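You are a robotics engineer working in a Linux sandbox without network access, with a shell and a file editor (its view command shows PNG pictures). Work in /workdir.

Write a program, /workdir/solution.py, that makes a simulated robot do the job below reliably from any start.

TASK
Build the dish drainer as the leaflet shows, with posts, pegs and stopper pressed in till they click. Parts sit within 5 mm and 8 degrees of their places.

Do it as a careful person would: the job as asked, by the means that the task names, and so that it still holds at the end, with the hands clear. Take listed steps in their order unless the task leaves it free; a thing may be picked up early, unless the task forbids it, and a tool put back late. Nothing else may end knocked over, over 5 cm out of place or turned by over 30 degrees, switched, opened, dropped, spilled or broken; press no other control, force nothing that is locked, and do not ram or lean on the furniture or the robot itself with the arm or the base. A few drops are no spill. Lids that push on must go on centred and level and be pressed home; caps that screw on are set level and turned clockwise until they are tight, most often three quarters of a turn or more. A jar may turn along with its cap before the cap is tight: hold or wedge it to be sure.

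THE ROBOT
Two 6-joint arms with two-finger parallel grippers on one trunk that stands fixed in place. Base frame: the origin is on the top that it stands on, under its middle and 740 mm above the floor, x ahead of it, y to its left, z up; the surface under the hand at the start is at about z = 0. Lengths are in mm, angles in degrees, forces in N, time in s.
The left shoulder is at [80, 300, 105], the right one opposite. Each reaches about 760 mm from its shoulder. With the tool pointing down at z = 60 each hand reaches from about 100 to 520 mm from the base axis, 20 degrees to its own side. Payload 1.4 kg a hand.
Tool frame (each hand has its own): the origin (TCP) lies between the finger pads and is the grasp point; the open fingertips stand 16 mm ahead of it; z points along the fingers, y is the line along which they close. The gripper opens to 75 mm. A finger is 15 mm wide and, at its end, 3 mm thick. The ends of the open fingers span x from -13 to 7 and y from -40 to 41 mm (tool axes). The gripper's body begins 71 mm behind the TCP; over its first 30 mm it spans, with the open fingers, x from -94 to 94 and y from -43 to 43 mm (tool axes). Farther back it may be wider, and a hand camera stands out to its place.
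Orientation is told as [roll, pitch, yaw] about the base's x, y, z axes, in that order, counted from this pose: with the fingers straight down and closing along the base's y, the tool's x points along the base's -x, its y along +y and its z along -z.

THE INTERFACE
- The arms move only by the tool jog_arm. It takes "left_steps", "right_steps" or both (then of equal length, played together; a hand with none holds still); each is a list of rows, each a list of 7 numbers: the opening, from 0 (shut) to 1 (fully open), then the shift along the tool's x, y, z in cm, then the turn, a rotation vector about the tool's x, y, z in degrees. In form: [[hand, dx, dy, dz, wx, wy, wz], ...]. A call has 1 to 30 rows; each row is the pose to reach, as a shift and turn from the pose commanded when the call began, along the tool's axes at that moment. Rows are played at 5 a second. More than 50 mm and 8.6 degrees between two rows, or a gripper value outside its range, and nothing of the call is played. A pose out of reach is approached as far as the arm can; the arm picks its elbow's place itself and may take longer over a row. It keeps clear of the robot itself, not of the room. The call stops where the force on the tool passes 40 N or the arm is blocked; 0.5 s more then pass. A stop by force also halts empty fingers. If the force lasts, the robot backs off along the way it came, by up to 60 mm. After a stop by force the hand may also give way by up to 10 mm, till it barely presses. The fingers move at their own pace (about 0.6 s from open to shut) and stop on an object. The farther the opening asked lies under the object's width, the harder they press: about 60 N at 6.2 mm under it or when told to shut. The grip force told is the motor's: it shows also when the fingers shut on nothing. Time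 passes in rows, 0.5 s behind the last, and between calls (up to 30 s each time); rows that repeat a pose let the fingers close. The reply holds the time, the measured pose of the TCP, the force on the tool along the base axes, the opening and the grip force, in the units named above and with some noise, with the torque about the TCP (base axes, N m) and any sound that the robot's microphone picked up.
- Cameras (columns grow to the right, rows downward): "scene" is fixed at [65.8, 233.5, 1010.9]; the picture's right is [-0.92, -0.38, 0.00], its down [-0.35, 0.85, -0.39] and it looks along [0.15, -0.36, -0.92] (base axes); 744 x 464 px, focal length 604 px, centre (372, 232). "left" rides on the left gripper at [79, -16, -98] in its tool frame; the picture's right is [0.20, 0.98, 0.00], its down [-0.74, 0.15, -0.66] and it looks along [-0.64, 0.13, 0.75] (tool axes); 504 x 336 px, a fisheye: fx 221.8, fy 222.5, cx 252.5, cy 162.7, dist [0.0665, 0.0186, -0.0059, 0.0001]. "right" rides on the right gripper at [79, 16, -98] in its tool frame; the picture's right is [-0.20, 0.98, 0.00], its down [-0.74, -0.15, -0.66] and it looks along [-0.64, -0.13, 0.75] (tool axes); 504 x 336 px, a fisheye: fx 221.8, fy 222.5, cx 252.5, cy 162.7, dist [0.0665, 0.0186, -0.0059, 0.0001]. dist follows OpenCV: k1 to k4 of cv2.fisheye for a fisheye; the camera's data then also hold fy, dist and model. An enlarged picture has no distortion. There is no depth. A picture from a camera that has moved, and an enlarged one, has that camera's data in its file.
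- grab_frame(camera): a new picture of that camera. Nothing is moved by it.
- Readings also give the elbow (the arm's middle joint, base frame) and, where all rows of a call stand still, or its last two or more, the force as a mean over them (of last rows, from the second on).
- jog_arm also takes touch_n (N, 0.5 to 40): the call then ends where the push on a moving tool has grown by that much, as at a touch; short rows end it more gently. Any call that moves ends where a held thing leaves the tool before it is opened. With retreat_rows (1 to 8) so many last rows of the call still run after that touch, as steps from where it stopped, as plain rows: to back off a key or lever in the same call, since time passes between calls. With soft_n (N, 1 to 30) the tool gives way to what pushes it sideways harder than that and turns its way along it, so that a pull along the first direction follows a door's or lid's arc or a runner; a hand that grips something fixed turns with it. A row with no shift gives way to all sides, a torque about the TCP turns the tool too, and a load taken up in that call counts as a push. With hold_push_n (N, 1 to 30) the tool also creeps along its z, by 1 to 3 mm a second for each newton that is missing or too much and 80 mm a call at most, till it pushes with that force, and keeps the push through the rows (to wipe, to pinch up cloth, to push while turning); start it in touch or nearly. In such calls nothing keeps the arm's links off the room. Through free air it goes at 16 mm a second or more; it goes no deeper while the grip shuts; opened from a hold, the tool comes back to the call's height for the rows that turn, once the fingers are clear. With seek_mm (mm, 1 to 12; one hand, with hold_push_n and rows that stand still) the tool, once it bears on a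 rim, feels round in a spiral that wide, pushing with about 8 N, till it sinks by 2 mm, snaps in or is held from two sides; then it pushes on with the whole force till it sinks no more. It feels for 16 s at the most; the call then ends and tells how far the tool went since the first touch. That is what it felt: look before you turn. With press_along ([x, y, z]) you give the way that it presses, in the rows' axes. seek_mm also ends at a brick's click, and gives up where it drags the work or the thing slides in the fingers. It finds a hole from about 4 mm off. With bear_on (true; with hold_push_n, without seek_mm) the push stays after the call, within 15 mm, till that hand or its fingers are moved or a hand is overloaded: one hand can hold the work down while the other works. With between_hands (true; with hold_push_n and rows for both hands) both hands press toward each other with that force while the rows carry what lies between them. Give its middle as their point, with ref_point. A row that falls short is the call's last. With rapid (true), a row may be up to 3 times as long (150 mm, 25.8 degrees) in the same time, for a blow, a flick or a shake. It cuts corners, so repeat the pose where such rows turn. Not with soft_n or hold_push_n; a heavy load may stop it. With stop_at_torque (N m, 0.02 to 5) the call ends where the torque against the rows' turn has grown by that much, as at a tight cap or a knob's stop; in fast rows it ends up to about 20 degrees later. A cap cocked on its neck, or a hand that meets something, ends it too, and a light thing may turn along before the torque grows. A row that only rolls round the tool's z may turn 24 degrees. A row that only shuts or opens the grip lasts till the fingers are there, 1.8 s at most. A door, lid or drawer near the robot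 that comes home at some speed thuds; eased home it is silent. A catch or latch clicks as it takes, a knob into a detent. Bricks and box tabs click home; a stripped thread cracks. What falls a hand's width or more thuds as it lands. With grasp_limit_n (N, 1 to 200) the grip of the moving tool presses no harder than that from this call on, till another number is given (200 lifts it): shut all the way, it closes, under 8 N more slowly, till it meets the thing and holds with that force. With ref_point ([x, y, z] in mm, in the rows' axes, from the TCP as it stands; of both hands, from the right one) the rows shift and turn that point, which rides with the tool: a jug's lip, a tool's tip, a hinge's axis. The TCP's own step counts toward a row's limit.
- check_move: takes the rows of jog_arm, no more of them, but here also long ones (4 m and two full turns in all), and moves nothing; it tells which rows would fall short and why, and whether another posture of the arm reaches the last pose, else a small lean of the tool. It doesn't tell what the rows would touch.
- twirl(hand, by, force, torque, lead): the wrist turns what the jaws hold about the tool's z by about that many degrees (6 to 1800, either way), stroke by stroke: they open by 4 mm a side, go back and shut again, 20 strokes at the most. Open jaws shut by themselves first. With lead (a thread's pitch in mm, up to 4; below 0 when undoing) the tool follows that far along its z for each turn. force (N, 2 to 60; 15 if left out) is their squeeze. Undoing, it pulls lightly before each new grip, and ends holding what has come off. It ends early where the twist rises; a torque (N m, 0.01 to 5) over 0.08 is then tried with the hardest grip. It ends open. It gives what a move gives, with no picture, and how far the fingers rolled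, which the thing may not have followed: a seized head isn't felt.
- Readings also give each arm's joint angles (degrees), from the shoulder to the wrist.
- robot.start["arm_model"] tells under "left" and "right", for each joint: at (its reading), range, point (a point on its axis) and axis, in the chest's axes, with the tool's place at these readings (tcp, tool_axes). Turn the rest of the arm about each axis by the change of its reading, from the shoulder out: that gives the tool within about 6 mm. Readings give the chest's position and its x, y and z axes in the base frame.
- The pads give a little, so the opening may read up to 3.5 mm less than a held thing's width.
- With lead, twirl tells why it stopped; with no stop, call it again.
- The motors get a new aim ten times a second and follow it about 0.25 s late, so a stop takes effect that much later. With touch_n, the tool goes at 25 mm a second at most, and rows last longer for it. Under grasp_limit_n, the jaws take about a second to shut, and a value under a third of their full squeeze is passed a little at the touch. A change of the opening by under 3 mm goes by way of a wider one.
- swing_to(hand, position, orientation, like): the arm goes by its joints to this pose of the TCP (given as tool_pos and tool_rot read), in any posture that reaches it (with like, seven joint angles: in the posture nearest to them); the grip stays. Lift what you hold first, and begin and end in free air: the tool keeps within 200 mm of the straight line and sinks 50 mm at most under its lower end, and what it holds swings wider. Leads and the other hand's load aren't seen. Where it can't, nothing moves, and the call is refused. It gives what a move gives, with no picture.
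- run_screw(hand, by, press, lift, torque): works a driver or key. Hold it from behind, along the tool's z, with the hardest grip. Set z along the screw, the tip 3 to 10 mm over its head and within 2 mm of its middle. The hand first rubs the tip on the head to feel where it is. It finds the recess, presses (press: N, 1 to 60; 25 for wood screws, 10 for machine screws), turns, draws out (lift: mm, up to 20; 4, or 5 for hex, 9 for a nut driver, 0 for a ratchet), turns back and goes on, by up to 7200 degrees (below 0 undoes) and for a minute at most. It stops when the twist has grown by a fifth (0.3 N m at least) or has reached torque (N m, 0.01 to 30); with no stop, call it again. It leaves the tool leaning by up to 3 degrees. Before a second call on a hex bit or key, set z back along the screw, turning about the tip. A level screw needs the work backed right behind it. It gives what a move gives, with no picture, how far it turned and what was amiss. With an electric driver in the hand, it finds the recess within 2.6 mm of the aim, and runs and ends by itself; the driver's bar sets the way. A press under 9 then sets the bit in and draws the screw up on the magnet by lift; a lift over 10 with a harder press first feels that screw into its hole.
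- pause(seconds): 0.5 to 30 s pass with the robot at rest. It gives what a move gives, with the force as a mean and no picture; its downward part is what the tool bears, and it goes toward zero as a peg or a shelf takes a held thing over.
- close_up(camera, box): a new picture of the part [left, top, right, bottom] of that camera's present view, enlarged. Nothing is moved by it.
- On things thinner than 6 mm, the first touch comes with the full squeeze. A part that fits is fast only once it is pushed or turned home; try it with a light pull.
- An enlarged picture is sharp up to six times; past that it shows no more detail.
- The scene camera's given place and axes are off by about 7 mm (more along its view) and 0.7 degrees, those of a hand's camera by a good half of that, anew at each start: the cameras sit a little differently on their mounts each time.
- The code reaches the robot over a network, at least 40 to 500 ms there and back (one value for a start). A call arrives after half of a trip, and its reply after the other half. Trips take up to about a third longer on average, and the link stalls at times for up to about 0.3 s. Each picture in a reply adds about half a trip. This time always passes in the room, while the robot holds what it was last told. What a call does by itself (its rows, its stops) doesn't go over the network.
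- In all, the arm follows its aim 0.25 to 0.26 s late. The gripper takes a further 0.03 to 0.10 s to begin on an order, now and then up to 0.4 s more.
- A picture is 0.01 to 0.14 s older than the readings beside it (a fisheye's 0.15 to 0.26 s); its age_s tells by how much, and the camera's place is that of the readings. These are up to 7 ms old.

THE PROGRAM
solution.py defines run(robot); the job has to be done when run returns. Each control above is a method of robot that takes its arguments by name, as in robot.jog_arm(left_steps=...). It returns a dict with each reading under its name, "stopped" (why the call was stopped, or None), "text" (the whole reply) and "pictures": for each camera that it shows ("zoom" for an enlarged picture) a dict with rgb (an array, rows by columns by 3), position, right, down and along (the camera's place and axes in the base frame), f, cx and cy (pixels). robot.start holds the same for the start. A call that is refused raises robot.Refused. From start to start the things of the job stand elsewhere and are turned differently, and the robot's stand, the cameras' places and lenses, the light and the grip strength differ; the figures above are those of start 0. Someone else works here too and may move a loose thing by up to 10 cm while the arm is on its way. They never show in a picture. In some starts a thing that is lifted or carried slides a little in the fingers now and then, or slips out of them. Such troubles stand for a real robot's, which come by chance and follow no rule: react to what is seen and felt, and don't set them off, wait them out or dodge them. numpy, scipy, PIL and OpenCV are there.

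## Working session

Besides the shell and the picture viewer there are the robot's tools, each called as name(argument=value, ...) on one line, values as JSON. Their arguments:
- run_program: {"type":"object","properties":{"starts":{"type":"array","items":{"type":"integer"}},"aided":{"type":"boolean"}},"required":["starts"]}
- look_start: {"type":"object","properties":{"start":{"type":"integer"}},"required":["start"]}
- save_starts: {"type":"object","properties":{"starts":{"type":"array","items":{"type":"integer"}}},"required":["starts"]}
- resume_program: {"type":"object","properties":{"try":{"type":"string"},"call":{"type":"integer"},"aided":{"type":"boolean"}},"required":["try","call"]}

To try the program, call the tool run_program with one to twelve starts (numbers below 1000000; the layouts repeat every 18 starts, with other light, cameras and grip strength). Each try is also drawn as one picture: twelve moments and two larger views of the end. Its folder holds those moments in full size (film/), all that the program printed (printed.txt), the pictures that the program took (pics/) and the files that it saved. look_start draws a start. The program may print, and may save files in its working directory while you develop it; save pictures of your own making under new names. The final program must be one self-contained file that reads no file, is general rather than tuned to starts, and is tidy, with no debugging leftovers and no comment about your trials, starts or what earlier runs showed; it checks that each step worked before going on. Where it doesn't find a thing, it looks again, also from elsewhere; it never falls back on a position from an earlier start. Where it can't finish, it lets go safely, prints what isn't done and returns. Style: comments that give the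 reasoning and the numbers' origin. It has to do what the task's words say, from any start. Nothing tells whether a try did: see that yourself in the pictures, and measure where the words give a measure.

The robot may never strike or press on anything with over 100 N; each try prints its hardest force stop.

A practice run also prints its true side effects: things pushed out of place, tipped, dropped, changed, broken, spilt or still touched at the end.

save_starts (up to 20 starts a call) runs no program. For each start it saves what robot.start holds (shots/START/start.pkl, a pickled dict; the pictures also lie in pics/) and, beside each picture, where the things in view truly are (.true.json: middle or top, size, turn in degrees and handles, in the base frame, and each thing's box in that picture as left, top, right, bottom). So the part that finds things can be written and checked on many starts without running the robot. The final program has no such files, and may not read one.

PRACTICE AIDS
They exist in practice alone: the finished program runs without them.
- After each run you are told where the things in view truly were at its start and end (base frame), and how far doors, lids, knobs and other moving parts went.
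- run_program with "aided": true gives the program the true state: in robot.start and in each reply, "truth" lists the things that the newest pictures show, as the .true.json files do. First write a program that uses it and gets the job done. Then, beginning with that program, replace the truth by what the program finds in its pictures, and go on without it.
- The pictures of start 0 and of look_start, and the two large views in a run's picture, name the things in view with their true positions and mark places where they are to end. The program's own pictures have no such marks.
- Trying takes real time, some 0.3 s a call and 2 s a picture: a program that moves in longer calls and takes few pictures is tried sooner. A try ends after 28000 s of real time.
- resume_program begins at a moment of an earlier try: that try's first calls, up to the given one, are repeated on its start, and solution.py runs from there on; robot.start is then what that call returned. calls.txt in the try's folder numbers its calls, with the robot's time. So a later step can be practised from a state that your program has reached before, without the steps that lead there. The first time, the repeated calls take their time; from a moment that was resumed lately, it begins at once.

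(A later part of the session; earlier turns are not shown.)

```bash
cd /workdir && cat src/h_hand.py src/d_arm.py
```

```text
# ---------------------------------------------------------------- moving a hand

class Trouble(Exception):
    """A step didn't work; the text says why."""


class DeadEnd(Trouble):
    """Trying again at once would end in the same way."""


class Hand:
    """Drives one arm to true poses, making up for its errors and for the friction in its joints."""

    RUN_UP = np.radians([0.5, 0.35, 0.5, 0.8, 0.9, 1.2])  # more than each joint's friction and play

    def __init__(self, robot, world, name):
        self.robot, self.world, self.name, self.arm = robot, world, name, world.arms[name]
        self.command = self.arm.read   # rows count from the commanded pose, so it is kept track of
        self.grip, self.grasp = 75.0, None
        # A joint comes to rest short of its command by bias + way * band; both are learnt on the way.
        self.way, self.bias = np.zeros(6), np.zeros(6)
        self.band = np.radians([0.12, 0.2, 0.25, 0.4, 0.38, 0.6])
        self.reply, self.clicks = robot.start, 0

    def call(self, control, **args):
        try:
            self.reply = getattr(self.robot, control)(**args)
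        except self.robot.Refused as why:
            raise Trouble(str(why)) from why
        self.world.absorb(self.reply)
        self.clicks += 'snap' in self.reply['text'] or 'click' in self.reply['text']
        return self.reply

    def force(self):
        return np.array(self.reply[self.name + '_ft_force'])

    def play(self, poses, **options):
        """Plays commanded poses as rows; returns why the robot stopped, or None."""
        for k in range(0, len(poses), 30):
            steps = [inv(self.command) @ T for T in poses[k:k + 30]]
            rows = [[self.grip / 75, *(D[:3, 3] / 10), *np.degrees(rotvec(D))] for D in steps]
            reply = self.call('jog_arm', **{self.name + '_steps': np.array(rows).tolist()}, **options)
            stopped = reply['stopped'] or ('out of reach' if 'out of reach' in reply['text'] else None)
            self.command = poses[k + len(steps) - 1]
            if stopped and not options:
                log('  STOP', brief(reply['text']))  # dbg
                self.anchor()
            self.check_load()
            if stopped:
                return stopped
        return None

    def check_load(self):
        """Shut fingers that have lost their part close all the way."""
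        part = self.arm.held
        if part and self.grip == 0 and self.arm.opening < self.grasp.width / 4:
            self.arm.held = None
            part.lose()
            raise Trouble('the %s slipped out of the fingers' % part.kind)

    def anchor(self):
        """After a push or a stop the commanded pose is unknown; a swing on the spot sets it anew."""
        T = self.arm.read
        try:
            self.call('swing_to', hand=self.name, position=T[:3, 3].tolist(),
                      orientation=Rotation.from_matrix(T[:3, :3] @ DOWN).as_euler('xyz', degrees=True).tolist(),
                      like=list(self.reply[self.name + '_joint angles']))
        except Trouble:  # refused; after a stop the command is the reading anyway
            log('  swing refused')  # dbg
            pass
        self.command = T

    def follow(self, path, rest=4):
        """Goes through true postures, one a row, and comes to rest at the last."""
        arm, poses, goals = self.arm, [], []
        last, moved = arm.true_angles(), np.zeros(6, bool)
        for q in path:
            going = np.abs(q - last) > math.radians(0.03)
            self.way, last, moved = np.where(going, np.sign(q - last), self.way), np.where(going, q, last), moved | going
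            goals.append(arm.reading_for(q, self.way))
            aim = goals[-1] + self.bias + self.way * self.band
            T = links(arm.base, aim)[6]
            before = poses[-1] if poses else self.command
            shift, turn = gap(before, T)
            n = int(max(shift / 45, turn / 8)) + 1  # a row may be 50 mm and 8.6 degrees
            poses += [blend(before, T, (k + 1) / n) for k in range(n)]
        if len(goals) > 2:
            arm.pass_through(goals[len(goals) // 2])
            arm.pass_through(goals[-1] - self.way * math.radians(0.3) * moved)
        stopped = self.play(poses + poses[-1:] * rest)
        if stopped:
            raise Trouble(stopped)
        lag = goals[-1] - arm.q
        if rest >= 4: log('   lag', np.degrees(lag), self.way * moved, 'band', np.degrees(self.band), 'bias', np.degrees(self.bias), self.force())  # dbg
        if rest >= 4 and np.abs(lag).max() > math.radians(2.5):  # friction makes for 1 degree at the most
            raise Trouble('something holds the %s arm back' % self.name)
        if rest >= 4 and np.linalg.norm(self.force()) < 5:  # in touch, the lag tells nothing about friction
            surprise = np.clip(lag, -0.01, 0.01) * moved
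            self.bias += 0.35 * surprise
            self.band = np.clip(self.band + 0.2 * self.way * surprise, 0.0005, 0.025)

    def straight(self, A, B, step):
        """True postures along the straight line from A to B, both included."""
        shift, turn = gap(A, B)
        n = int(max(shift, 3 * turn) / step) + 1
        path = angles(self.arm.base, np.array([blend(A, B, k / n) for k in range(n + 1)]))
        if leeway(self.arm.reading_for(path[1:])).min() < -3:
            raise Trouble('out of reach')
        return path

    def line(self, T, step=10.0, rest=4):
        self.follow(self.straight(self.arm.pose(), T, step)[1:], rest)

    def approach(self, A, B, step=8.0):
        """Goes to A and on to B. Friction holds a joint short of its aim, so each gets a run-up from a known side."""
        path = self.straight(A, B, min(step, 0.6 * gap(A, B)[0]))
        travel = path[-1] - path[0]
        way = np.where(travel < -0.25 * self.RUN_UP, -1, 1)
        path[:2] -= np.outer([1, 0.5], way * np.maximum(self.RUN_UP - way * travel, 0))
        self.follow([*self.straight(self.arm.pose(), A, 12)[1:-1], path[0], *path])

    def rise(self, height):
        arm = self.arm
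        more = height - arm.pose()[2, 3]
        if more > 0:
            self.follow(Room(self.world, arm).way_up(arm.true_angles(), more, max(self.grip, arm.opening)), rest=0)

    def withdraw(self):
        """Gets up and away from wherever a step has failed."""
        arm = self.arm
        self.anchor()
        try:
            if self.grip == 0 and not arm.held:
                self.fingers(min(arm.opening + 10, 75))
            if arm.pose()[2, 3] < (180 if arm.held else 140):
                self.line(raised(arm.pose(), 35) if arm.held else arm.pose() @ pose((0, 0, -35)), rest=0)
        except Trouble:  # the part is gone, or the arm is at a limit; it can still rise in some other way
            pass
        self.rise(210 if arm.held else 190)

    def travel(self, goal, rest=4):
        """Moves to the true posture `goal` round all that is in the way, more slowly where it is tight."""
        arm = self.arm
        legs = Room(self.world, arm).route(arm.true_angles(), goal, max(self.grip, arm.opening), arm.load())
        if legs is None:
            raise Trouble('no free way for the %s arm' % self.name)
        path = []
        for q, gaps in legs:
            T = links(arm.base, q)[6]
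            pace = np.clip(0.9 * np.array([gaps[max(k - 6, 0):k + 8].min() for k in range(len(q))]), 10, 36)
            rows = [max(d / v, a / 7, 60 * np.abs(b).max() / 8)
                    for (d, a), v, b in zip(map(gap, T, T[1:]), pace, np.diff(q, axis=0))]
            clock = np.r_[0, np.cumsum(rows)]
            ticks = np.linspace(0, clock[-1], int(clock[-1]) + 2)[1:]
            path += list(np.stack([np.interp(ticks, clock, q[:, j]) for j in range(6)], 1))
            path += path[-1:] * (2 if gaps[-1] < FAR else 0)  # the arm trails its command and would cut the corner
        self.follow(path, rest)

    def downward(self, slanted=False):
        """The true way down, in the axes of the rows; or the way down slanted towards the wrist, as far as that leans."""
        arm = self.arm
        lever = links(arm.base, arm.true_angles())[3][:3, 3] - arm.pose()[:3, 3]
        step = 12 * unit(lever * [1, 1, -1] if slanted else [0, 0, -1])
        lower = arm.reading_for(angles(arm.base, pose(step) @ arm.pose()), arm.way)
        return unit(self.command[:3, :3].T @ (links(arm.base, lower)[6] - arm.read)[:3, 3])

    def sink(self, depth):
        """Goes straight down, or till it touches. It leaves the sideways aim alone, so that no joint has to turn back.

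        Much faster than 6 mm a second, the joints trail so unequally that the tool drifts a mm or two towards the robot.
        """
        down = self.downward()
        poses = [self.command @ pose(d * down) for d in np.linspace(0, depth, int(abs(depth) / 1.2) + 2)[1:]]
        if self.play(poses + poses[-1:] * 3, touch_n=12):  # well over what the joints' friction feigns
            self.anchor()

    def push(self, force, rows, **options):
        """Presses down with that force. Under a hard push a leaning wrist yields outward, which would drag the tray."""
        along = self.downward(slanted=force > 15)
        self.play([self.command] * rows, hold_push_n=force, press_along=along.tolist(), **options)

    def fingers(self, opening):
        self.grip = opening
        self.play([self.command] * 2)

    def let_go(self):
        self.arm.held = None
        self.fingers(self.grasp.opening)


# ---------------------------------------------------------------- the arms' build
# Lengths and limits follow from robot.start["arm_model"]. The six angles (base, shoulder, elbow,
# wrist pitch, wrist roll, spin) are counted from the pose in which all links point straight up.

BASES = {'left': np.array([60.0, 300, 0]), 'right': np.array([60.0, -300, 0])}
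SHOULDER_AT, UPPER, FORE, WRIST = (20.0, 0.0, 105.0), 264.0, 252.3, 73.7
TOOL_AT = np.array([44.0, 0.0, 166.3])
CHAIN = [((0, 0, 0), 2), (SHOULDER_AT, 1), ((0, 0, UPPER), 1), ((0, 0, FORE), 1), ((0, 0, WRIST), 0), ((0, 0, 0), 2)]
JOINT_LOW = np.radians([-148, -88, 12, -74, -88, -118])   # the elbow stays short of straight
JOINT_HIGH = np.radians([148, 118, 161, 101.8, 88, 118])


def links(base, q):
    """Frames of the six joints and of the tool, for one set of angles or a stack of them."""
    T, frames = pose(base), []
    for k, (step, axis) in enumerate(CHAIN):
        turn = np.tile(pose(step), q.shape[:-1] + (1, 1))
        i, j = (axis + 1) % 3, (axis + 2) % 3
        turn[..., i, i] = turn[..., j, j] = np.cos(q[..., k])
        turn[..., j, i] = np.sin(q[..., k])
        turn[..., i, j] = -turn[..., j, i]
        T = T @ turn
        frames.append(T)
    return frames + [T @ pose(TOOL_AT)]


def angles(base, T):
    """The angles that put the tool at T (or a stack of poses). Out of reach, the elbow's is 0."""
    R = T[..., :3, :3]
    W = T[..., :3, 3] - R @ TOOL_AT - base
    heading = np.arctan2(W[..., 1], W[..., 0])
    c, s = np.cos(heading)[..., None], np.sin(heading)[..., None]
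    ahead, side = c * R[..., 0, :] + s * R[..., 1, :], c * R[..., 1, :] - s * R[..., 0, :]
    pitch = np.arctan2(ahead[..., 2], R[..., 2, 2]) % (2 * np.pi)
    r = np.hypot(W[..., 0], W[..., 1]) - WRIST * np.sin(pitch) - SHOULDER_AT[0]
    z = W[..., 2] - WRIST * np.cos(pitch) - SHOULDER_AT[2]
    elbow = np.arccos(np.clip((r * r + z * z - UPPER ** 2 - FORE ** 2) / (2 * UPPER * FORE), -1, 1))
    shoulder = np.arctan2(r, z) - np.arctan2(FORE * np.sin(elbow), UPPER + FORE * np.cos(elbow))
    return np.stack([heading, shoulder, elbow, pitch - shoulder - elbow,
                     -np.arcsin(np.clip(side[..., 2], -1, 1)), np.arctan2(side[..., 0], side[..., 1])], -1)


def leeway(q):
    """Degrees to the nearest joint limit."""
    return np.degrees(np.minimum(q - JOINT_LOW, JOINT_HIGH - q).min(-1))


def lifted(base, q, height, joint=1):
    """The posture with the hand about that much higher by one joint alone. The shoulder can do that from anywhere."""
    frames = links(base, q)
    return q - np.eye(6)[joint] * height / np.linalg.norm((frames[6] - frames[joint])[:2, 3])


def finger_balls(opening):
    """The fingers as balls (x, y, z, radius) in the tool's frame; they slant back and thicken upward."""
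    balls = []
    for z in (14, 9, 3, -4, -12, -21, -32, -44, -57):
        back, front, thick = (np.interp(z, (-58, -12, 16), v) for v in ((-59, -29, -5), (6, 10, 6), (29, 8, 3.5)))
        r = thick / 2
        for x in np.linspace(back + r, front - r, max(int((front - back) / max(1.3 * thick, 5)), 2) + 1):
            balls += [(x, side * (opening / 2 + r), z, r) for side in (1, -1)]
    return np.array(balls)


def palm_balls(opening, side):
    """The gripper's body with its slides, the stick and the camera, and the motor behind them."""
    wide = max(43.0, opening / 2 + 42) - 14
    return np.array([(x, y, -86, 18) for x in (-76, -44, -10) for y in np.linspace(-wide, wide, 5)]
                    + [(x, -side * 16, -108, 15) for x in (10, 35, 60)] + [(84, -side * 16, -102, 24)]
                    + [(-44, 0, z, 38) for z in (-118, -155)])


# Balls along the links, each in the frame of the joint that carries it.
LINK_BALLS = {1: [(0, 0, z, 42) for z in (40, 85, 130, 175, 220)],
              2: [(0, 0, 0, 52), (-45, 0, 45, 50)] + [(-50 + 10 * k, 0, 95 + 38 * k, 40) for k in range(4)],
              3: [(0, 0, 0, 44), (-45, 0, 25, 35), (-40, 0, 74, 38), (-72, 0, 74, 34)]}


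def carried(T, balls):
    """Balls given in the frame T, or in each of a stack of frames."""
    balls = np.asarray(balls, float)
    centres = balls[:, :3] @ np.swapaxes(T[..., :3, :3], -1, -2) + T[..., None, :3, 3]
    return np.concatenate([centres, np.broadcast_to(balls[:, 3:], centres.shape[:-1] + (1,))], -1)


def part_balls(kind):
    balls = []
    for T, half, r in SOLIDS[kind]:
        axes = [np.linspace(-h, h, int(2 * h / max(2 * r, 20)) + 2) if h > 0 else [0] for h in half]
        balls += [(*p, r) for p in apply(T, np.stack(np.meshgrid(*axes), -1).reshape(-1, 3))]
    return np.array(balls)


# The arms' feet with their plates, and the mast between them.
FEET = {name: [slab(b + [0, 0, 3], (36, 100, 3)), slab(b + [0, 0, 35], (40, 40, 35), 10),
               rod(b + [0, 0, 70], b + [0, 0, 100], 52)] for name, b in BASES.items()}
# Fingers may reach over a plate, but the gripper's body stays out of the block that encloses the whole foot.
FOOT_BLOCKS = [slab(b + [0, 0, 28], (36, 106, 28)) for b in BASES.values()]
MAST = [rod((0, 0, 0), (0, 0, 30), 52), rod((0, 0, 60), (0, 0, 90), 36), rod((0, 0, 90), (-155, 0, 550), 24),
        slab((-130, 0, 650), (80, 80, 80), 40)]
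```

```bash
cd /workdir && cat src/g_plan.py
```

```text
# ---------------------------------------------------------------- planning

FAR = 40.0    # gaps wider than this don't matter
HOVER = 14.0  # a part arrives this far above its hole
# A rail is let go a little above its seat, since the fingertips reach almost to its underside.
EARLY = {'long rail': 1.0, 'short rail': 4.5}


def solid_gaps(balls, solids):
    gaps = np.full(len(balls), FAR)
    for T, half, r in solids:
        d = np.abs((balls[:, :3] - T[:3, 3]) @ T[:3, :3]) - half
        gaps = np.minimum(gaps, np.linalg.norm(np.maximum(d, 0), axis=1) + np.minimum(d.max(1), 0) - r - balls[:, 3])
    return gaps


def placed(kind, T):
    return [(T @ S, half, r) for S, half, r in SOLIDS[kind]]


def hidden(world, point, eyes, but):
    """Which of these cameras have a known thing in their line of sight to the point."""
    line = (point + unit(eyes - point)[:, None] * np.arange(15, 150, 5)[:, None]).reshape(-1, 3)
    solids = [solid for kind, _, T in world.standing([but]) if gap(T, pose(point))[0] < 200 for solid in placed(kind, T)]
    return solid_gaps(np.c_[line, np.zeros(len(line))], solids).reshape(len(eyes), -1).min(1) < 4


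class Room:
    """All that one arm has to keep clear of, as groups of solids."""

    def __init__(self, world, arm, but=(), other_arm=True):
        self.arm = arm
        things = [t for t in world.known() if t not in but and t.parent is not arm]
        other = world.other(arm)
        groups = [placed(t.kind, t.pose()) for t in things]
        groups += [MAST, FEET[other.name]]
        if other_arm:
            groups.append([slab(b[:3], [b[3] + 15] * 3, b[3] + 15) for b in other.bulk(other.true_angles(), False)])
        else:  # wherever it is sent, its upper arm stands about here
            groups.append([rod(other.base + [0, 0, 100], other.base + [0, 0, 400], 125)])
        if world.jars:  # the jars, a tap's spout in front of them, and beyond them the rest of that kit with its leaflet
            front, edge, _ = np.min(world.jars, 0)
            groups += [placed('jar', flat(x, y)) for x, y, _ in world.jars] + [placed('spout', flat(front - 82, edge))]
            groups.append([slab((420, edge + 330, 0), (280, 300, 140)), slab((640, edge + 300, 0), (110, 300, 270))])
        if not world.leaflet.known:  # its foot is nowhere nearer than 480
            groups += [placed('leaflet', flat(480, y)) for y in (-400, 0, 400)]
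        a, b = world.wall or np.array([(0, -440, 0), (1, -440, 0)])  # if unseen, as near as the arm's foot allows
        groups.append([slab(a - (0, 95, 0), (900, 100, 2000), 0, rz(math.degrees(math.atan2(*(b - a)[1::-1]))))])
        groups.append([slab((780, 0, 0), (100, 2000, 2000))])  # the back wall, nowhere nearer than 680
        self.groups = groups
        self.bounds = []
        for solids in groups:
            reach = np.array([[T[:3, 3] + s * (np.abs(T[:3, :3]) @ half + r) for s in (-1, 1)] for T, half, r in solids])
            self.bounds.append((reach[:, 0].min(0) - FAR, reach[:, 1].max(0) + FAR))

    def gaps(self, q, opening, load=None):
        """For each posture: the gap to each group, to the feet, to the arm's own upper arm, and to the table."""
        hand, limbs = self.arm.balls(q, opening)
        frames = links(self.arm.base, q)
        if load is not None:
            hand = np.concatenate([hand, carried(frames[6], load)], 1)
        balls = np.concatenate([hand, limbs], 1).reshape(-1, 4)
        low, high = (balls[:, :3] - balls[:, 3:]).T, (balls[:, :3] + balls[:, 3:]).T
        columns = []
        for solids, (lo, hi) in zip(self.groups, self.bounds):
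            near = np.flatnonzero((low[2] < hi[2]) & (high[0] > lo[0]) & (low[0] < hi[0]) & (high[1] > lo[1]) & (low[1] < hi[1]))
            gaps = np.full(len(balls), FAR)
            if len(near):
                gaps[near] = solid_gaps(balls[near], solids)
            columns.append(gaps.reshape(len(q), -1).min(1))
        for part, solids in ((hand, FEET[self.arm.name]), (hand[:, hand[0, :, 3] >= 15], FOOT_BLOCKS)):
            columns.append(solid_gaps(part.reshape(-1, 4), solids).reshape(len(q), -1).min(1))
        up = (hand[..., :3] - frames[1][:, None, :3, 3]) @ frames[1][:, :3, :3]
        up[..., 2] -= np.clip(up[..., 2], 0, UPPER)
        columns.append((np.linalg.norm(up, axis=-1) - hand[..., 3] - 51).min(1))  # with the margin that the robot keeps
        # Fingertips may graze the table; the big parts stay well above it.
        columns.append((balls[:, 2] - balls[:, 3] + np.where(balls[:, 3] < 15, 1.5, -6)).reshape(len(q), -1).min(1))
        return np.minimum(np.stack(columns, 1), FAR)

    def leeway(self, q):
        return leeway(q - self.arm.belief.x[self.arm.own[:6]])

    def way_up(self, q, height, opening):
        """Postures that raise the hand by that height: plumb, by the shoulder or by the elbow, whichever keeps clearest."""
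        base, rises = self.arm.base, np.linspace(0, height, int(height / 15) + 2)[1:]
        ways = [np.array([lifted(base, q, rise, joint) for rise in rises]) for joint in (1, 2)]
        ways.append(angles(base, np.array([raised(links(base, q)[6], rise) for rise in rises])))
        return min(ways, key=lambda way: (np.maximum(20 - self.gaps(way, opening, self.arm.load()), 0) ** 2).sum()
                   + 1e5 * (self.leeway(way).min() < min(self.leeway(q), 3) - 1))

    def detours(self, start, goal):
        """Via points to try: none; up to one level and across; and ever wilder ones by chance."""
        base, rng, tries = self.arm.base, np.random.default_rng(0), [[]]
        ends = [(q, links(base, q)[6]) for q in (start, goal)]
        for level in np.arange(min(T[2, 3] for _, T in ends) + 15, 330, 15):
            rises = [(q, T, level - T[2, 3]) for q, T in ends if level > T[2, 3] + 5]
            swung = [lifted(base, q, rise) for q, _, rise in rises]
            plumb = [angles(base, raised(T, rise)) for _, T, rise in rises]
            tries += [[a if self.leeway(a) > 3 else b for a, b in zip(plumb, swung)], swung]
        for k in range(400):  # raising the shoulder or the elbow lifts the hand
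            size = math.radians(3 + k / 8)
            lifts = [-size * rng.uniform([0, -0.3, -0.5, 0, 0, 0], [0, 1.3, 1.3, 0, 0, 0])
                     + size * rng.normal(size=6) * [0.2, 0, 0, 0.4, 0.3, 0.5] * (k % 2) for _ in range(2)]
            shares = rng.uniform(0, 0.3, 2) * (k % 3 == 0)
            tries.append([start + shares[0] * (goal - start) + lifts[0], goal + shares[1] * (start - goal) + lifts[1]])
        return [np.array([start, *[np.clip(v, JOINT_LOW + 0.1, JOINT_HIGH - 0.1) for v in vias], goal]) for vias in tries]

    def route(self, start, goal, opening, load):
        """A free way from start to goal, as legs of joint angles with the gap at each; None if there is none."""
        base, ends = self.arm.base, np.array([start, goal])
        end_gaps = self.gaps(ends, opening, load).min(1)
        if end_gaps[1] < -4:
            log('  route blocked', np.round(self.gaps(ends, opening, load)[1]))  # dbg
            return None
        end_points, least = links(base, ends)[6][:, :3, 3], min(end_gaps.min() - 1.5, 6)

        def leg(a, b, step):
            q = np.linspace(a, b, int(sweep(base, a, b) / step) + 2)
            return q, self.gaps(q, opening, load).min(1)

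        def lack(q, gaps):
            """The mm missing to a gap of 22. Near an end that is itself tight, it is enough for the gap to grow."""
            away = np.linalg.norm(links(base, q)[6][:, None, :3, 3] - end_points, axis=-1)
            return max((np.minimum((end_gaps + 0.12 * away).min(1) - 1.5, 22) - gaps).max(), 0) + 100 * (gaps.min() < least)

        def effort(stops):
            """What a way's height and winding are worth in such mm. A part is carried low, as it may fall."""
            return links(base, stops)[6][:, 2, 3].max() / (15 if len(load) else 50) + np.abs(np.diff(stops, axis=0)).sum()

        best = np.inf, None
        for cost, stops in sorted([(effort(stops), stops) for stops in self.detours(start, goal)], key=lambda way: way[0]):
            if cost >= best[0]:
                break
            worst = 0.0
            for step in (14, 5):  # coarsely first, which rules most ways out
                legs = []
                for a, b in zip(stops, stops[1:]):
                    if cost + worst < best[0]:
                        legs.append(leg(a, b, step))
                        worst = max(worst, lack(*legs[-1]))
            if cost + worst < best[0]:
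                best = cost + worst, legs
        log('  route', len(best[1]), round(max(lack(*l) for l in best[1]), 1), round(min(g.min() for _, g in best[1]), 1), end_gaps, end_points[:, 2], round(max(links(base, q)[6][:, 2, 3].max() for q, _ in best[1])), len(load) > 0)  # dbg
        return best[1] if min(gaps.min() for _, gaps in best[1]) >= least else None


def sweep(base, a, b):
    """About how far, in mm, the hand's parts travel from posture a to b."""
    T = links(base, np.linspace(a, b, 4))[6]
    shift = np.linalg.norm(np.diff(T[:, :3, 3], axis=0), axis=1).sum()
    return max(shift, 160 * np.abs(b - a).max())


class Grasp:
    """The tool's pose in the part's frame, the part's width there, and how much less it is liked."""

    def __init__(self, kind, G, width, cost, spare=6.0):
        self.kind, self.G, self.width, self.cost = kind, G, width, cost
        self.opening = min(width + 2 * spare, 75.0)

    def moved(self, G):
        return Grasp(self.kind, G, self.width, self.cost, (self.opening - self.width) / 2)

    @cached_property
    def back(self):
        """How far back along its axis the open hand is clear of the part by more than it may be off."""
        balls = finger_balls(self.opening)
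        balls = np.vstack([balls, balls * [1, 0, 1, 1]])
        return next((d for d in range(30, 90, 6)
                     if solid_gaps(carried(self.G @ pose((0, 0, -d)), balls), SOLIDS[self.kind]).min() > 10), 90)

    @cached_property
    def balls(self):
        """The hand, open and shut, in the part's frame. Its big parts get a margin."""
        palm = palm_balls(self.opening, 0) + [0, 0, 0, 10]
        return carried(self.G, np.vstack([finger_balls(self.opening), finger_balls(self.width), palm]))


def rail_grasps(kind, step, leans, width, height, turn):
    """Across a rail that is that wide and high as it lies, with the fingertips 3 mm short of the table."""
    hole, found = TIPS[kind][0, 0], []
    for x in np.linspace(4 - hole, hole - 4, int(2 * hole / step) + 1):
        for lean in leans:
            z = 3 + 16 * math.cos(math.radians(lean)) + 6 * abs(math.sin(math.radians(lean))) - height / 2
            # Near the middle, an error in the hand's turn counts least; the camera sees 80 mm to its side.
            cost = (lean / 30) ** 2 + (x / 75) ** 2 + 0.7 * soft(x + hole, 70, 100) + abs(turn) / 30
            found.append(Grasp(kind, pose((x, 0, RAIL / 2), rx(turn)) @ tool_pose((0, 0, z), 0, lean), width, cost, 4.0))
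    return found


def upright_grasps(kind):
    found = []
    if kind in PLUGGED:
        # Height, width there, and a cost: high grips guide the plug less well and are for tight places.
        spots = {'post': [(44, 16, 0)], 'peg': [(50, 15.7, 0), (68, 15, 0.3), (86, 14.5, 0.8)],
                 'stopper': [(38, 15.6, 0), (42, 15.6, 2), (46, 15.6, 5)]}[kind]
        found = [Grasp(kind, tool_pose((0, 0, height), 0, lean), width, cost + ((lean - 12) / 18) ** 2, 4 if cost > 1 else 6)
                 for height, width, cost in spots for lean in (-20, -10, 0, 5, 10, 20, 28, 35, 42, 50)]
    elif kind == 'hoop':  # across the top bar, about which the hand may also roll
        for y, z, rolls in ((0, 74, (0, 15, -15, 30, -30, 42, -42)), (-30, 69, (0,)), (30, 69, (0,))):
            found += [Grasp(kind, pose((0, y, z), ry(roll)) @ tool_pose((0, 0, 0), 90, lean), 10,
                            ((lean - 5) / 25) ** 2 + (roll / 25) ** 2 + abs(y) / 30, 4.5)
                      for roll in rolls for lean in (-30, -15, 0, 10, 20, 30, 40)]
    elif kind == 'cup':  # round the whole cup, or pinching one wall
        for yaw, half in ((0, 27), (90, 23)):
            for lean in (-30, -15, 0, 12, 24, 35, 45):
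                cost = ((lean - 8) / 25) ** 2
                found.append(Grasp(kind, tool_pose((0, 0, 74), yaw, lean), 2 * half, cost))
                found += [Grasp(kind, flat(0, 0, yaw) @ tool_pose((0, s * (half - 1.5), 79), 0, lean), 2.5, cost + 1.5, 7)
                          for s in (1, -1)]
    else:
        found = rail_grasps(kind, 14, (-30, -15, 0, 12, 24, 35, 45), 18, RAIL, 0)
    return found


def lying_grasps(kind):
    """Grasps for a part that has toppled. The other hand then has to take it over."""
    if kind in RAILS:
        return [g for turn in (90, -90) for g in rail_grasps(kind, 39, (-25, 0, 25), RAIL, 18, turn)]
    # Where on the part, the hand's heading, the width there, and how high that spot lies above the table.
    spots = {'stopper': [((0, 0, 2.5), 0, 10, 11), ((0, 0, 30), 0, 15.6, 8)],
             'post': [((0, 0, z), 0, width, 8) for z, width in ((5, 10), (24, 16), (43, 16), (72, 8.2))],
             'peg': [((0, 0, z), 0, width, 7.5) for z, width in ((24, 16.7), (55, 15.5), (88, 14.4))],
             'hoop': [((0, y, z), 0, 10, 5.5) for y in (LEG, -LEG) for z in (25, 45)],
             'cup': [((0, 0, z), yaw, width, 20) for z in (18, 50) for yaw, width in ((0, 51), (90, 43))]}[kind]
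    found = []
    for at, yaw, width, height in spots:
        for slant in (-30, -15, 0, 15, 30):
            reach = min((height - 1 - 6 * abs(math.sin(math.radians(slant)))) / math.cos(math.radians(slant)), 16)
            found += [Grasp(kind, tool_pose(at, yaw, side * (90 + slant)) @ pose((0, 0, reach - 16)), width,
                            3 + (slant / 25) ** 2, 5) for side in (1, -1)]
    if kind == 'hoop':
        found += [Grasp(kind, pose((0, 0, 75.5), ry(roll)) @ tool_pose((0, 0, 12.5), 90, lean), 10, 3.5, 5)
                  for roll in (90, -90) for lean in (-15, 0, 15)]
    upside_down = {'cup': [(8, 0, 50), (8, 90, 42)], 'stopper': [(-5, 0, 10)]}  # height on the part, heading, width
    found += [Grasp(kind, tool_pose((0, 0, z), yaw, 180 + slant), width, 3 + (slant / 25) ** 2)
              for z, yaw, width in upside_down.get(kind, []) for slant in (-30, -15, 0, 15, 30)]
    return found


@cache
def grasps(kind):
    return upright_grasps(kind) + lying_grasps(kind)


def spins(kind, step):
    """The turns after which a part looks the same."""
    return np.array([flat(0, 0, a) for a in np.arange(0, 360, step if kind in PLUGGED else 180)])


def crowding(gaps, ease):
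    """A cost for gaps under 10 mm. The last column is the table, which fingertips may come close to."""
    blocked = (gaps.min(1) < 0.5 - ease) | (gaps[:, -1] < -2.5)
    eased = gaps + np.eye(gaps.shape[1])[-1] * 7
    return np.where(blocked, np.inf, 6 * (np.maximum(1 - eased / 10, 0) ** 2).sum(1))


def rate(world, arm, part, T, options, lift, ease=0.0):
    """For each grasp: the cost of handling the part at pose T, and the best of its spins.

    All shapes have a few mm of margin; `ease` gives up that much of it, and some of the joints' leeway.
    """
    turns, bold = spins(part.kind, 7.5 if ease else 15), min(ease, 3)
    room = Room(world, arm, [part], other_arm=False)
    costs = np.full((len(options), len(turns)), np.inf)
    own = placed(part.kind, T)
    for k, grasp in enumerate(options):
        at, balls = T @ turns @ grasp.G, carried(T @ turns, grasp.balls[grasp.balls[:, 3] < 12])
        ok = np.flatnonzero((at[:, 2, 2] < -0.55) & ((balls[..., 2] - balls[..., 3]).min(1) > -1 - bold))
        if not len(ok):
            continue
        steps = [at @ pose((0, 0, -share * grasp.back)) for share in (0, 0.5, 1)] + [raised(at, lift / 2), raised(at, lift)]
        q = angles(arm.base, np.array(steps))
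        room_left = room.leeway(q).min(0)
        ok = ok[room_left[ok] > 4 - bold]
        if not len(ok):
            continue
        cost = 3 * soft(room_left[ok], 18, 4) ** 2 + ((q[0, ok, 4:] / [0.8, 1.6]) ** 2).sum(1)
        empty = q[:3, ok].reshape(-1, 6)
        itself = solid_gaps(arm.balls(empty, grasp.opening)[0].reshape(-1, 4), own).reshape(3, len(ok), -1).min((0, 2))
        gaps = np.vstack([room.gaps(empty, grasp.opening), room.gaps(q[3:, ok].reshape(-1, 6), grasp.width)])
        cost += crowding(gaps.reshape(5, len(ok), -1).min(0), ease)
        if part.kind in PLUGGED:  # the hand's camera should see the plug
            cost += 4 * hidden(world, T[:3, 3] + (0, 0, lift - 5), (steps[-1][ok] @ arm.camera.local)[:, :3, 3], part)
        costs[k, ok] = np.where(itself > 1 - bold, cost, np.inf)
    return costs.min(1), turns[costs.argmin(1)]


def lift_of(part):
    """How far a part has to rise to be clear of its hole, or of what it rests on."""
    return 12 + (DEPTH[part.kind] if part.parent or part.astray else 10)


def rate_putting(world, arm, part, seat, options, ease=0.0):
    early = EARLY.get(part.kind, 0.0)
    return rate(world, arm, part, raised(world.tray.pose() @ seat, early), options, DEPTH[part.kind] + HOVER - early, ease)


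def ball_gap(A, B):
    return (cdist(A[:, :3], B[:, :3]) - A[:, 3:] - B[:, 3]).min()


def sharing(first, second):
    """For each spin of the second grasp: the cost of having both hands on the part."""
    gaps = np.array([ball_gap(first.balls, B) for B in carried(spins(first.kind, 45), second.balls)])
    return np.where(gaps > 1, 10 + 8 * soft(gaps, 14, 0) ** 2, np.inf)


@cache
def sharing_table(kind):
    options = grasps(kind)
    table = np.full((len(options),) * 2, np.inf)
    for i, j in zip(*np.triu_indices(len(options), 1)):
        table[i, j] = table[j, i] = sharing(options[i], options[j]).min()
    return table


def onward(world, arm, part, seat, handovers, ease):
    """For each grasp in this arm: the cost of getting the part into its seat with up to so many handovers."""
    options = grasps(part.kind)
    costs = rate_putting(world, arm, part, seat, options, ease)[0]
    if handovers:
        later = onward(world, world.other(arm), part, seat, handovers - 1, ease)
        costs = np.minimum(costs, (sharing_table(part.kind) + later).min(1))
    return costs + [grasp.cost for grasp in options]


class Plan:
    """One arm takes a part; `spin` turns the part's frame to the grasp's. In a handover, the giver has a posture too."""

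    def __init__(self, cost, part, arm, grasp, spin, giving=None):
        self.cost, self.part, self.arm, self.grasp, self.spin, self.giving = cost, part, arm, grasp, spin, giving
        self.back = grasp.back if giving is None else grasp.back + 25

    def at(self, short=0.0):
        """The tool's pose at the grasp, or that far short of it."""
        return self.part.pose() @ self.spin @ self.grasp.G @ pose((0, 0, -short))

    def opening(self, world):
        """The opening that leaves the fingers as far from the part as from its neighbours, up to 9 mm."""
        if self.giving is not None:
            return self.grasp.opening
        room = Room(world, self.arm, [self.part], other_arm=False)
        q = angles(self.arm.base, np.array([self.at(share * self.back) for share in (0, 0.5, 1)]))
        options = np.minimum(np.linspace(self.grasp.opening, self.grasp.width + 18, 6), 75)
        return float(max(options, key=lambda wide: min((wide - self.grasp.width) / 2, room.gaps(q, wide)[:, :-1].min() - 2)))

    def blind(self, world):
        """Whether something hides a loose part from the hand's camera just before the grasp."""
        part, eye = self.part, (self.at(self.back) @ self.arm.camera.local)[None, :3, 3]
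        return part.parent is None and hidden(world, part.middle(part.pose()), eye, part)[0]

    def pinches_more(self, world):
        """Whether the fingertips would also shut on something beside the part, such as a wall of the tray."""
        half = self.opening(world) / 2
        between = carried(self.at(), [(0, y, 13, 0.5) for y in np.linspace(-half, half, 40)])
        return any(solid_gaps(between, placed(t.kind, t.pose())).min() < 0 for t in world.known() if t is not self.part)


def plan_picking(world, part, seat, handovers, ease, tried):
    """The cheapest way over both arms and all grasps to pick up a part for that seat, or None.

    `tried` counts how often each arm and grasp has been planned for that seat; repeats cost more.
    """
    plans, options = [], grasps(part.kind)
    for arm in world.arms.values():
        total, turns = rate(world, arm, part, part.pose(), options, lift_of(part), ease)
        if np.isfinite(total).any():
            total += onward(world, arm, part, seat, handovers, ease) + [1.5 * tried.count((arm, g)) for g in options]
            plans += [Plan(float(total[k]), part, arm, options[k], turns[k]) for k in np.flatnonzero(np.isfinite(total))]
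    plans.sort(key=lambda plan: plan.cost + 10 * plan.blind(world))
    return next((plan for plan in plans if not plan.pinches_more(world)), None)


def meeting_place(world, giver, held, grasp, spin):
    """A plan for the other arm to take the giver's part with that grasp, somewhere in the air; or None."""
    taker, part, n = world.other(giver), giver.held, 6000
    rng = np.random.default_rng(0)
    T = np.tile(np.eye(4), (n, 1, 1))
    T[:, :3, :3], T[:, :3, 3] = Rotation.random(n, rng).as_matrix(), rng.uniform((220, -120, 150), (380, 120, 300), (n, 3))
    back = pose((0, 0, -grasp.back - 25))
    moves = [(arm, angles(arm.base, np.array([T @ G, T @ G @ back])), Room(world, arm, [part], False))
             for arm, G in ((giver, held.G), (taker, spin @ grasp.G))]
    room_left = np.min([room.leeway(q).min(0) for _, q, room in moves], 0)
    # Low and near the robot, a part that falls does least harm.
    cost = 3 * soft(room_left, 45, 8) ** 2 + T[:, 2, 3] / 150 + T[:, 0, 3] / 150
    for k in np.argsort(np.where(room_left > 8, cost, np.inf))[:min(80, (room_left > 8).sum())]:
        giving, (taking, waiting) = moves[0][1][0, k], moves[1][1][:, k]
        if (all(room.gaps(q[:, k], 60, arm.load()).min() > 25 for arm, q, room in moves)
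                and ball_gap(np.vstack(taker.balls(waiting, grasp.opening)), giver.bulk(giving, False)) > 19
                and ball_gap(taker.balls(taking, grasp.opening)[1], giver.bulk(giving)) > 25
                and ball_gap(giver.balls(giving, held.opening)[1], taker.bulk(taking)) > 25):
            return Plan(float(cost[k]), part, taker, grasp, spin, giving)
    return None


def plan_handover(world, giver, held, seat):
    """How the other arm takes over the giver's part so that it gets nearer to its seat, or None."""
    part = giver.held
    options, turns = grasps(part.kind), spins(part.kind, 45)
    shared = np.array([sharing(held, grasp) for grasp in options])
    for ease in (0.0, 3.0):
        total = shared + onward(world, world.other(giver), part, seat, 1, ease)[:, None]
        for k in np.argsort(total, axis=None)[:min(30, np.isfinite(total).sum())]:
            plan = meeting_place(world, giver, held, options[k // len(turns)], turns[k % len(turns)])
            if plan:
                return plan
    return None


def plan_unloading(world, arm, standing):
    """A tool pose that brings the held part down to just above an empty piece of the table, or None.

    With `standing` the part is upright there; else it comes down as it is held.
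    """
    spots = GRID[::10, ::10].reshape(-1, 2)
    spots = spots[(spots[:, 0] > 110) & (spots[:, 1] < world.left_edge() - 70) & (np.linalg.norm(spots - arm.base[:2], axis=1) < 520)]
    facing = np.array([flat(*p, math.degrees(math.atan2(*(p - arm.base[:2])[::-1]))) for p in spots])
    if standing:
        holds = [flat(0, 0, turn) @ inv(arm.held.relative()) for turn in range(0, 360, 20)]
    else:
        holds = [tool_pose((0, 0, 0), turn, lean) for lean in (0, 20) for turn in range(-90, 91, 30)]
    balls, room, best = np.vstack([arm.load(), finger_balls(arm.opening)]), Room(world, arm, other_arm=False), (-9, None)
    for hold in holds:
        down = carried(hold, balls)
        T = facing @ raised(hold, 1.5 - (down[:, 2] - down[:, 3]).min())
        q = angles(arm.base, np.array([T, raised(T, 50)]))
        ok = np.flatnonzero(room.leeway(q).min(0) > 8)
        if len(ok):
            gaps = room.gaps(q[:, ok].reshape(-1, 6), arm.opening + 14, arm.load()).reshape(2, len(ok), -1).min(0)
            gaps = np.where(gaps[:, -1] > 1, gaps[:, :-1].min(1), 0)
            # Roomy, at a handy reach, and towards the middle, where both arms get at it.
            merit = (gaps - np.abs(spots[ok, 1]) / 100 - np.abs(np.linalg.norm(spots[ok] - arm.base[:2], axis=1) - 340) / 15
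                     - 3 * (q[0, ok, 4:] ** 2).sum(1))
            merit[gaps < 4] = -np.inf
            best = max(best, (merit.max(), T[ok[merit.argmax()]]), key=lambda option: option[0])
    return best[1]


def vantage(world, arm, point, seed, distance, unlike=None):
    """A posture from which the hand's camera has the point in plain view, with its cost; or None.

    It looks past the other arm if that one is at work, and from another side than a camera at `unlike`.
    """
    rng, n = np.random.default_rng(seed), 5000
    other = world.other(arm)
    slant, far = np.radians(rng.uniform(0, 65 if other.held else 50, n)), distance * rng.uniform(0.75, 1.3, n)
    looks = Rotation.from_euler('ZYZ', np.c_[rng.uniform(0, 2 * np.pi, n), np.pi - slant,
                                             rng.uniform(0, 2 * np.pi, n)]).as_matrix()
    C = np.tile(np.eye(4), (n, 1, 1))
    C[:, :3, 3] = point - looks[:, :, 2] * far[:, None]
    C[:, :3, :3] = looks @ rx(-19)  # the clear part of the picture lies 19 degrees above its middle
    T = C @ inv(arm.camera.local)
    q = angles(arm.base, T)
    room = Room(world, arm, other_arm=bool(other.held))
    cost = ((slant / 0.45) ** 2 + ((far / distance - 1) / 0.25) ** 2 + ((q[:, 4:] / [0.7, 2.0]) ** 2).sum(1)
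            + 0.4 * np.abs(q - arm.q).max(1) + 4 * soft(-arm.side * T[:, 1, 3], 0, 150) + rng.uniform(0, 0.5, n))
    if unlike is not None:
        cost += 8 * soft(looks[:, :, 2] @ unit(point - unlike), 0.6, 0.95)
    # At 150 mm the fingers pass over all that may stand unseen on the table.
    ok = np.flatnonzero((room.leeway(q) > 6) & (T[:, 2, 3] > 150) & (T[:, 0, 3] < 480))
    if other.held:
        balls = np.vstack(other.balls(other.true_angles(), other.opening))
        along = np.maximum((point - balls[:, :3]) @ looks[ok, :, 2].T, 0)
        aside = np.sqrt(np.maximum(((point - balls[:, :3]) ** 2).sum(1)[:, None] - along ** 2, 0))
        ok = ok[(aside - balls[:, 3:] > 6 + 0.08 * along).all(0)]
    if unlike is not None and len(ok):
        cost[ok] += 12 * hidden(world, point, C[ok, :3, 3], other.held)
    ok = ok[np.argsort(cost[ok])[:150]]
    if len(ok):
        ok = ok[room.gaps(q[ok], 75).min(1) > 25]
    return (float(cost[ok[0]]), q[ok[0]]) if len(ok) else None


def arm_gap(a, qa, b, qb):
    """The least gap between arm a in each of its postures and arm b in any of its own."""
    return np.array([ball_gap(A, b.bulk(qb).reshape(-1, 4)) for A in a.bulk(qa)])


def parking(world, arm, heading, postures):
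    """A high, drawn-in posture near that heading which leaves the other arm room for its postures."""
    q = np.radians([[h, shoulder, elbow, 92, 0, 0] for h in range(-90, 91, 10) for shoulder, elbow in ((-14, 92), (-45, 90))])
    want = 0.5 * (arm.q[0] + 0.3 * arm.side) if heading is None else math.radians(heading)
    gaps = Room(world, arm, other_arm=False).gaps(q, 75, arm.load()).min(1)
    cost = np.abs(q[:, 0] - want) - 0.3 * q[:, 1] + 10 * soft(gaps, 35, 0) ** 2 + 100 * (gaps < 8)
    return q[(cost + 10 * soft(arm_gap(arm, q, world.other(arm), postures), 120, 0) ** 2).argmin()]
```

```bash
cd /workdir && sed -n '395,521p' runs/038_start124/calls.txt | cut -c1-200 | head -140; ls runs/038_start124/pics | tail -30
```

```text
395 940.0 s grab_frame
396 948.4 s jog_arm
397 948.7 s grab_frame
398 956.6 s jog_arm
399 956.9 s grab_frame
400 965.4 s jog_arm
401 965.8 s grab_frame
402 971.6 s jog_arm
403 971.9 s grab_frame
404 978.0 s jog_arm
405 978.3 s grab_frame
406 983.9 s jog_arm
407 990.6 s jog_arm
408 991.0 s grab_frame
409 995.4 s jog_arm
410 996.8 s jog_arm
411 998.2 s jog_arm
412 1005.6 s jog_arm
413 1005.9 s grab_frame
414 1007.4 s grab_frame
415 1010.0 s jog_arm
416 1010.3 s grab_frame
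417 1015.3 s jog_arm
418 1015.6 s grab_frame
419 1016.8 s grab_frame
420 1018.2 s jog_arm
421 1020.4 s jog_arm
422 1020.8 s grab_frame
423 1021.6 s grab_frame
424 1024.9 s jog_arm
425 1027.8 s jog_arm
426 1035.0 s jog_arm
427 1036.0 s jog_arm
428 1036.3 s grab_frame
429 1040.2 s jog_arm
430 1040.5 s grab_frame
431 1043.5 s jog_arm
432 1044.5 s swing_to
433 1045.6 s swing_to
434 1046.6 s swing_to
435 1048.2 s jog_arm
436 1050.8 s jog_arm
437 1051.2 s grab_frame
438 1053.4 s jog_arm
439 1057.3 s jog_arm
440 1057.7 s grab_frame
441 1061.5 s jog_arm
442 1061.8 s grab_frame
443 1064.8 s jog_arm
444 1065.8 s swing_to
445 1066.8 s swing_to
446 1067.8 s swing_to
447 1069.5 s jog_arm
448 1072.1 s jog_arm
449 1072.4 s grab_frame
450 1074.8 s jog_arm
451 1078.7 s jog_arm
452 1079.0 s grab_frame
453 1083.1 s jog_arm
454 1083.5 s grab_frame
455 1086.5 s jog_arm
456 1087.5 s swing_to
457 1088.5 s swing_to
458 1089.5 s swing_to
459 1091.1 s jog_arm
460 1093.8 s jog_arm
461 1094.1 s grab_frame
462 1096.7 s jog_arm
463 1100.5 s jog_arm
464 1100.9 s grab_frame
465 1105.0 s jog_arm
466 1105.3 s grab_frame
467 1108.2 s jog_arm
468 1109.3 s swing_to
469 1114.8 s jog_arm
470 1116.4 s jog_arm
471 1116.7 s grab_frame
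472 1118.5 s grab_frame
473 1121.2 s jog_arm
474 1125.9 s jog_arm
475 1126.2 s grab_frame
476 1130.1 s jog_arm
477 1130.4 s grab_frame
478 1133.3 s jog_arm
479 1134.4 s swing_to
480 1135.4 s swing_to
481 1136.4 s swing_to
482 1138.1 s jog_arm
483 1140.7 s jog_arm
484 1141.0 s grab_frame
485 1143.5 s jog_arm
486 1147.4 s jog_arm
487 1147.7 s grab_frame
488 1151.8 s jog_arm
489 1152.1 s grab_frame
490 1155.1 s jog_arm
491 1156.1 s swing_to
492 1157.1 s swing_to
493 1158.1 s swing_to
494 1159.8 s jog_arm
495 1162.4 s jog_arm
496 1162.7 s grab_frame
497 1165.1 s jog_arm
498 1169.0 s jog_arm
499 1169.3 s grab_frame
500 1173.2 s jog_arm
501 1173.5 s grab_frame
502 1176.5 s jog_arm
503 1177.5 s swing_to
504 1178.6 s swing_to
505 1179.6 s swing_to
506 1181.2 s jog_arm
507 1183.9 s jog_arm
508 1184.2 s grab_frame
509 1186.4 s jog_arm
510 1190.3 s jog_arm
511 1190.6 s grab_frame
512 1194.5 s jog_arm
513 1194.8 s grab_frame
514 1197.7 s jog_arm
515 1198.8 s swing_to
516 1205.7 s jog_arm
517 1207.5 s jog_arm
518 1209.1 s jog_arm
519 1209.4 s grab_frame
520 1213.3 s jog_arm
521 1217.4 s jog_arm
510_right.json
510_right.png
515_right.json
515_right.png
516_scene.json
516_scene.png
519_right.json
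519_right.png
521_right.json
521_right.png
528_scene.json
528_scene.png
531_right.json
531_right.png
533_right.json
533_right.png
540_scene.json
540_scene.png
543_right.json
543_right.png
545_right.json
545_right.png
552_scene.json
552_scene.png
555_right.json
555_right.png
557_right.json
557_right.png
563_right.json
563_right.png
```

View /workdir/runs/038_start124/film.png

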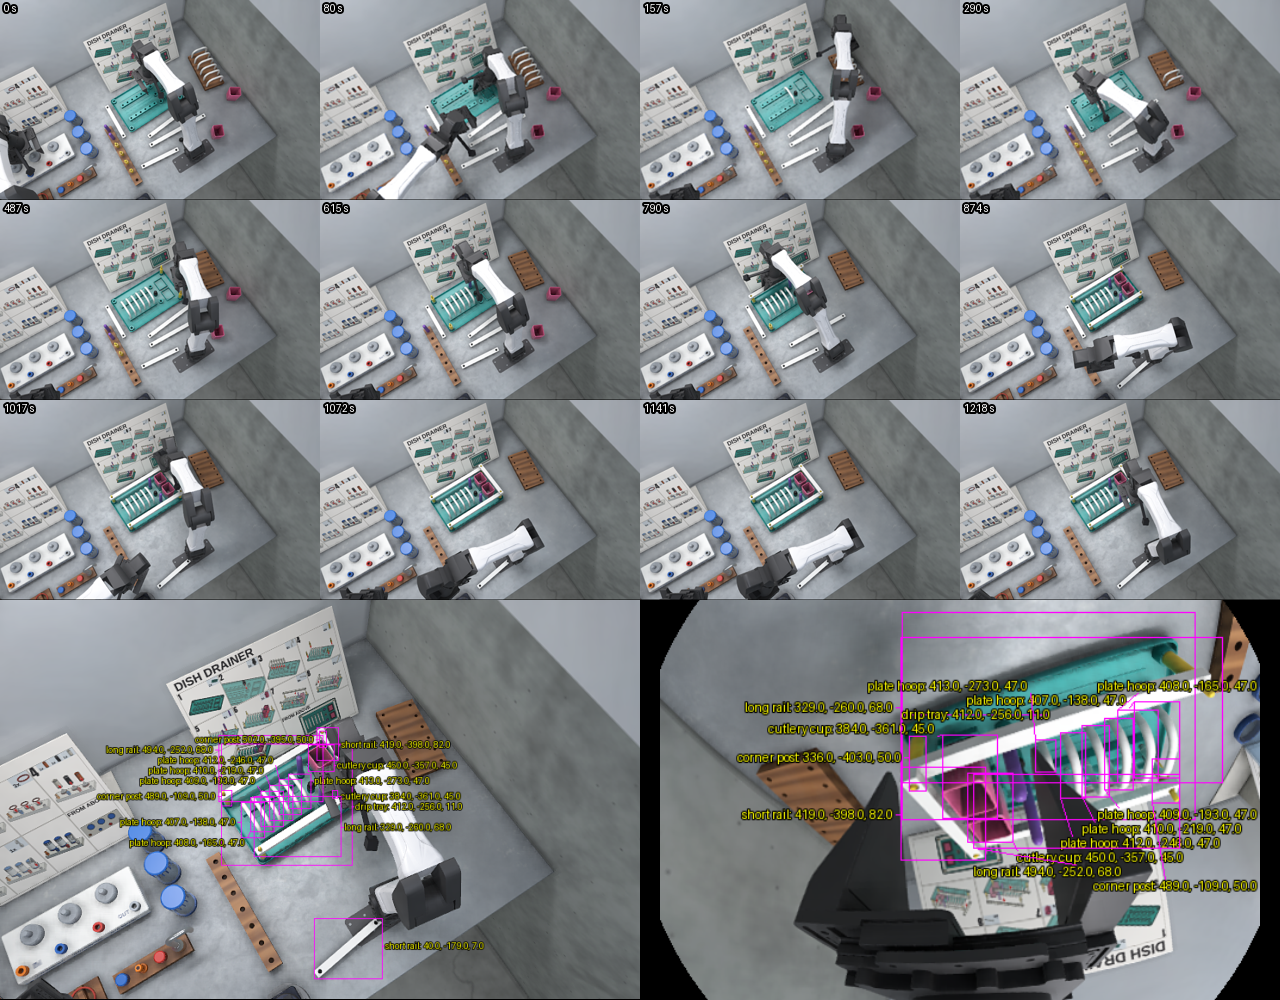

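```bash
cd /workdir && grep -h "STOP" runs/03[2-7]_*/log.txt | cut -c1-420 | head -40; cat tmp/m3.py tmp/m5.py build.sh
```

```text
[477 1560]   STOP stopped in row 8 (left hand): the held thing left the tool; the commanded pose is now the measured one
[560 1874]   STOP stopped in row 11 (right hand): the held thing left the tool; the commanded pose is now the measured one
[30 140]   STOP right hand out of reach, approached as far as the arm can: row 6 (row 6: the arm would meet the robot's body; short by 4.0 mm and 0.0 degrees)
[20 114]   STOP right hand out of reach, approached as far as the arm can: row 7 (row 7: the arm would meet the robot's body; short by 3.0 mm and 0.0 degrees)
[379 1377]   STOP stopped in row 7 (right hand): the held thing left the tool; the commanded pose is now the measured one
[349 1195]   STOP stopped in row 8 (right hand): the held thing left the tool; the commanded pose is now the measured one
[105 392]   STOP stopped in row 8 (right hand): the held thing left the tool; the commanded pose is now the measured one
[22 98]   STOP right hand out of reach, approached as far as the arm can: row 7 (row 7: the arm would meet the robot's body; short by 5.0 mm and 0.0 degrees)
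[22 110]   STOP right hand out of reach, approached as far as the arm can: row 7 (row 7: the arm would meet the robot's body; short by 5.0 mm and 0.0 degrees)
[37 164]   STOP left hand out of reach, approached as far as the arm can: row 10 (row 10: the arm would meet the robot's body; short by 5.0 mm and 0.0 degrees)
[87 350]   STOP stopped in row 14 (right hand): the held thing left the tool; the commanded pose is now the measured one
[431 1617]   STOP stopped in row 8 (right hand): the held thing left the tool; the commanded pose is now the measured one
[284 1082]   STOP left hand out of reach, approached as far as the arm can: row 1 (row 1: the arm can't take that pose from this posture; short by 0.0 mm and 3.0 degrees)
def main(robot):
    whole_job(robot)
CASES = {('026_start57', 33): [0], ('026_start55', 409): [15, 16], ('026_start59', 348): [15, 16]}
def main(robot):
    for (name, call), seats in CASES.items():
        rec = {r[0]: r for r in pickle.load(open('/workdir/runs/%s/rec.pkl' % name, 'rb'))}
        t = [rec[k][3].get('t') for k in range(call, call - 5, -1) if rec[k][3].get('t') is not None][0]
        if abs(t - robot.start.get('t', -99)) < 4:
            break
    else:
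        print('no case', robot.start.get('t')); return
    N['calls'] = call
    job = undump('/workdir/runs/%s/st/job%04d.pkl' % (name, call))
    for k in seats:
        job.mount(*SEATS[k]); mark(job, 'done %d' % k)
        print(k, job.world.done(SEATS[k][1]))
    job.finish()
#!/bin/bash
# build.sh MAIN : development build with the harness and an experiment's main()
cd /workdir; cat src/*.py tmp/harness.py "$1" > solution.py; python3 -m pyflakes solution.py 2>/dev/null | head; python3 -c "import ast;ast.parse(open('solution.py').read())"
```

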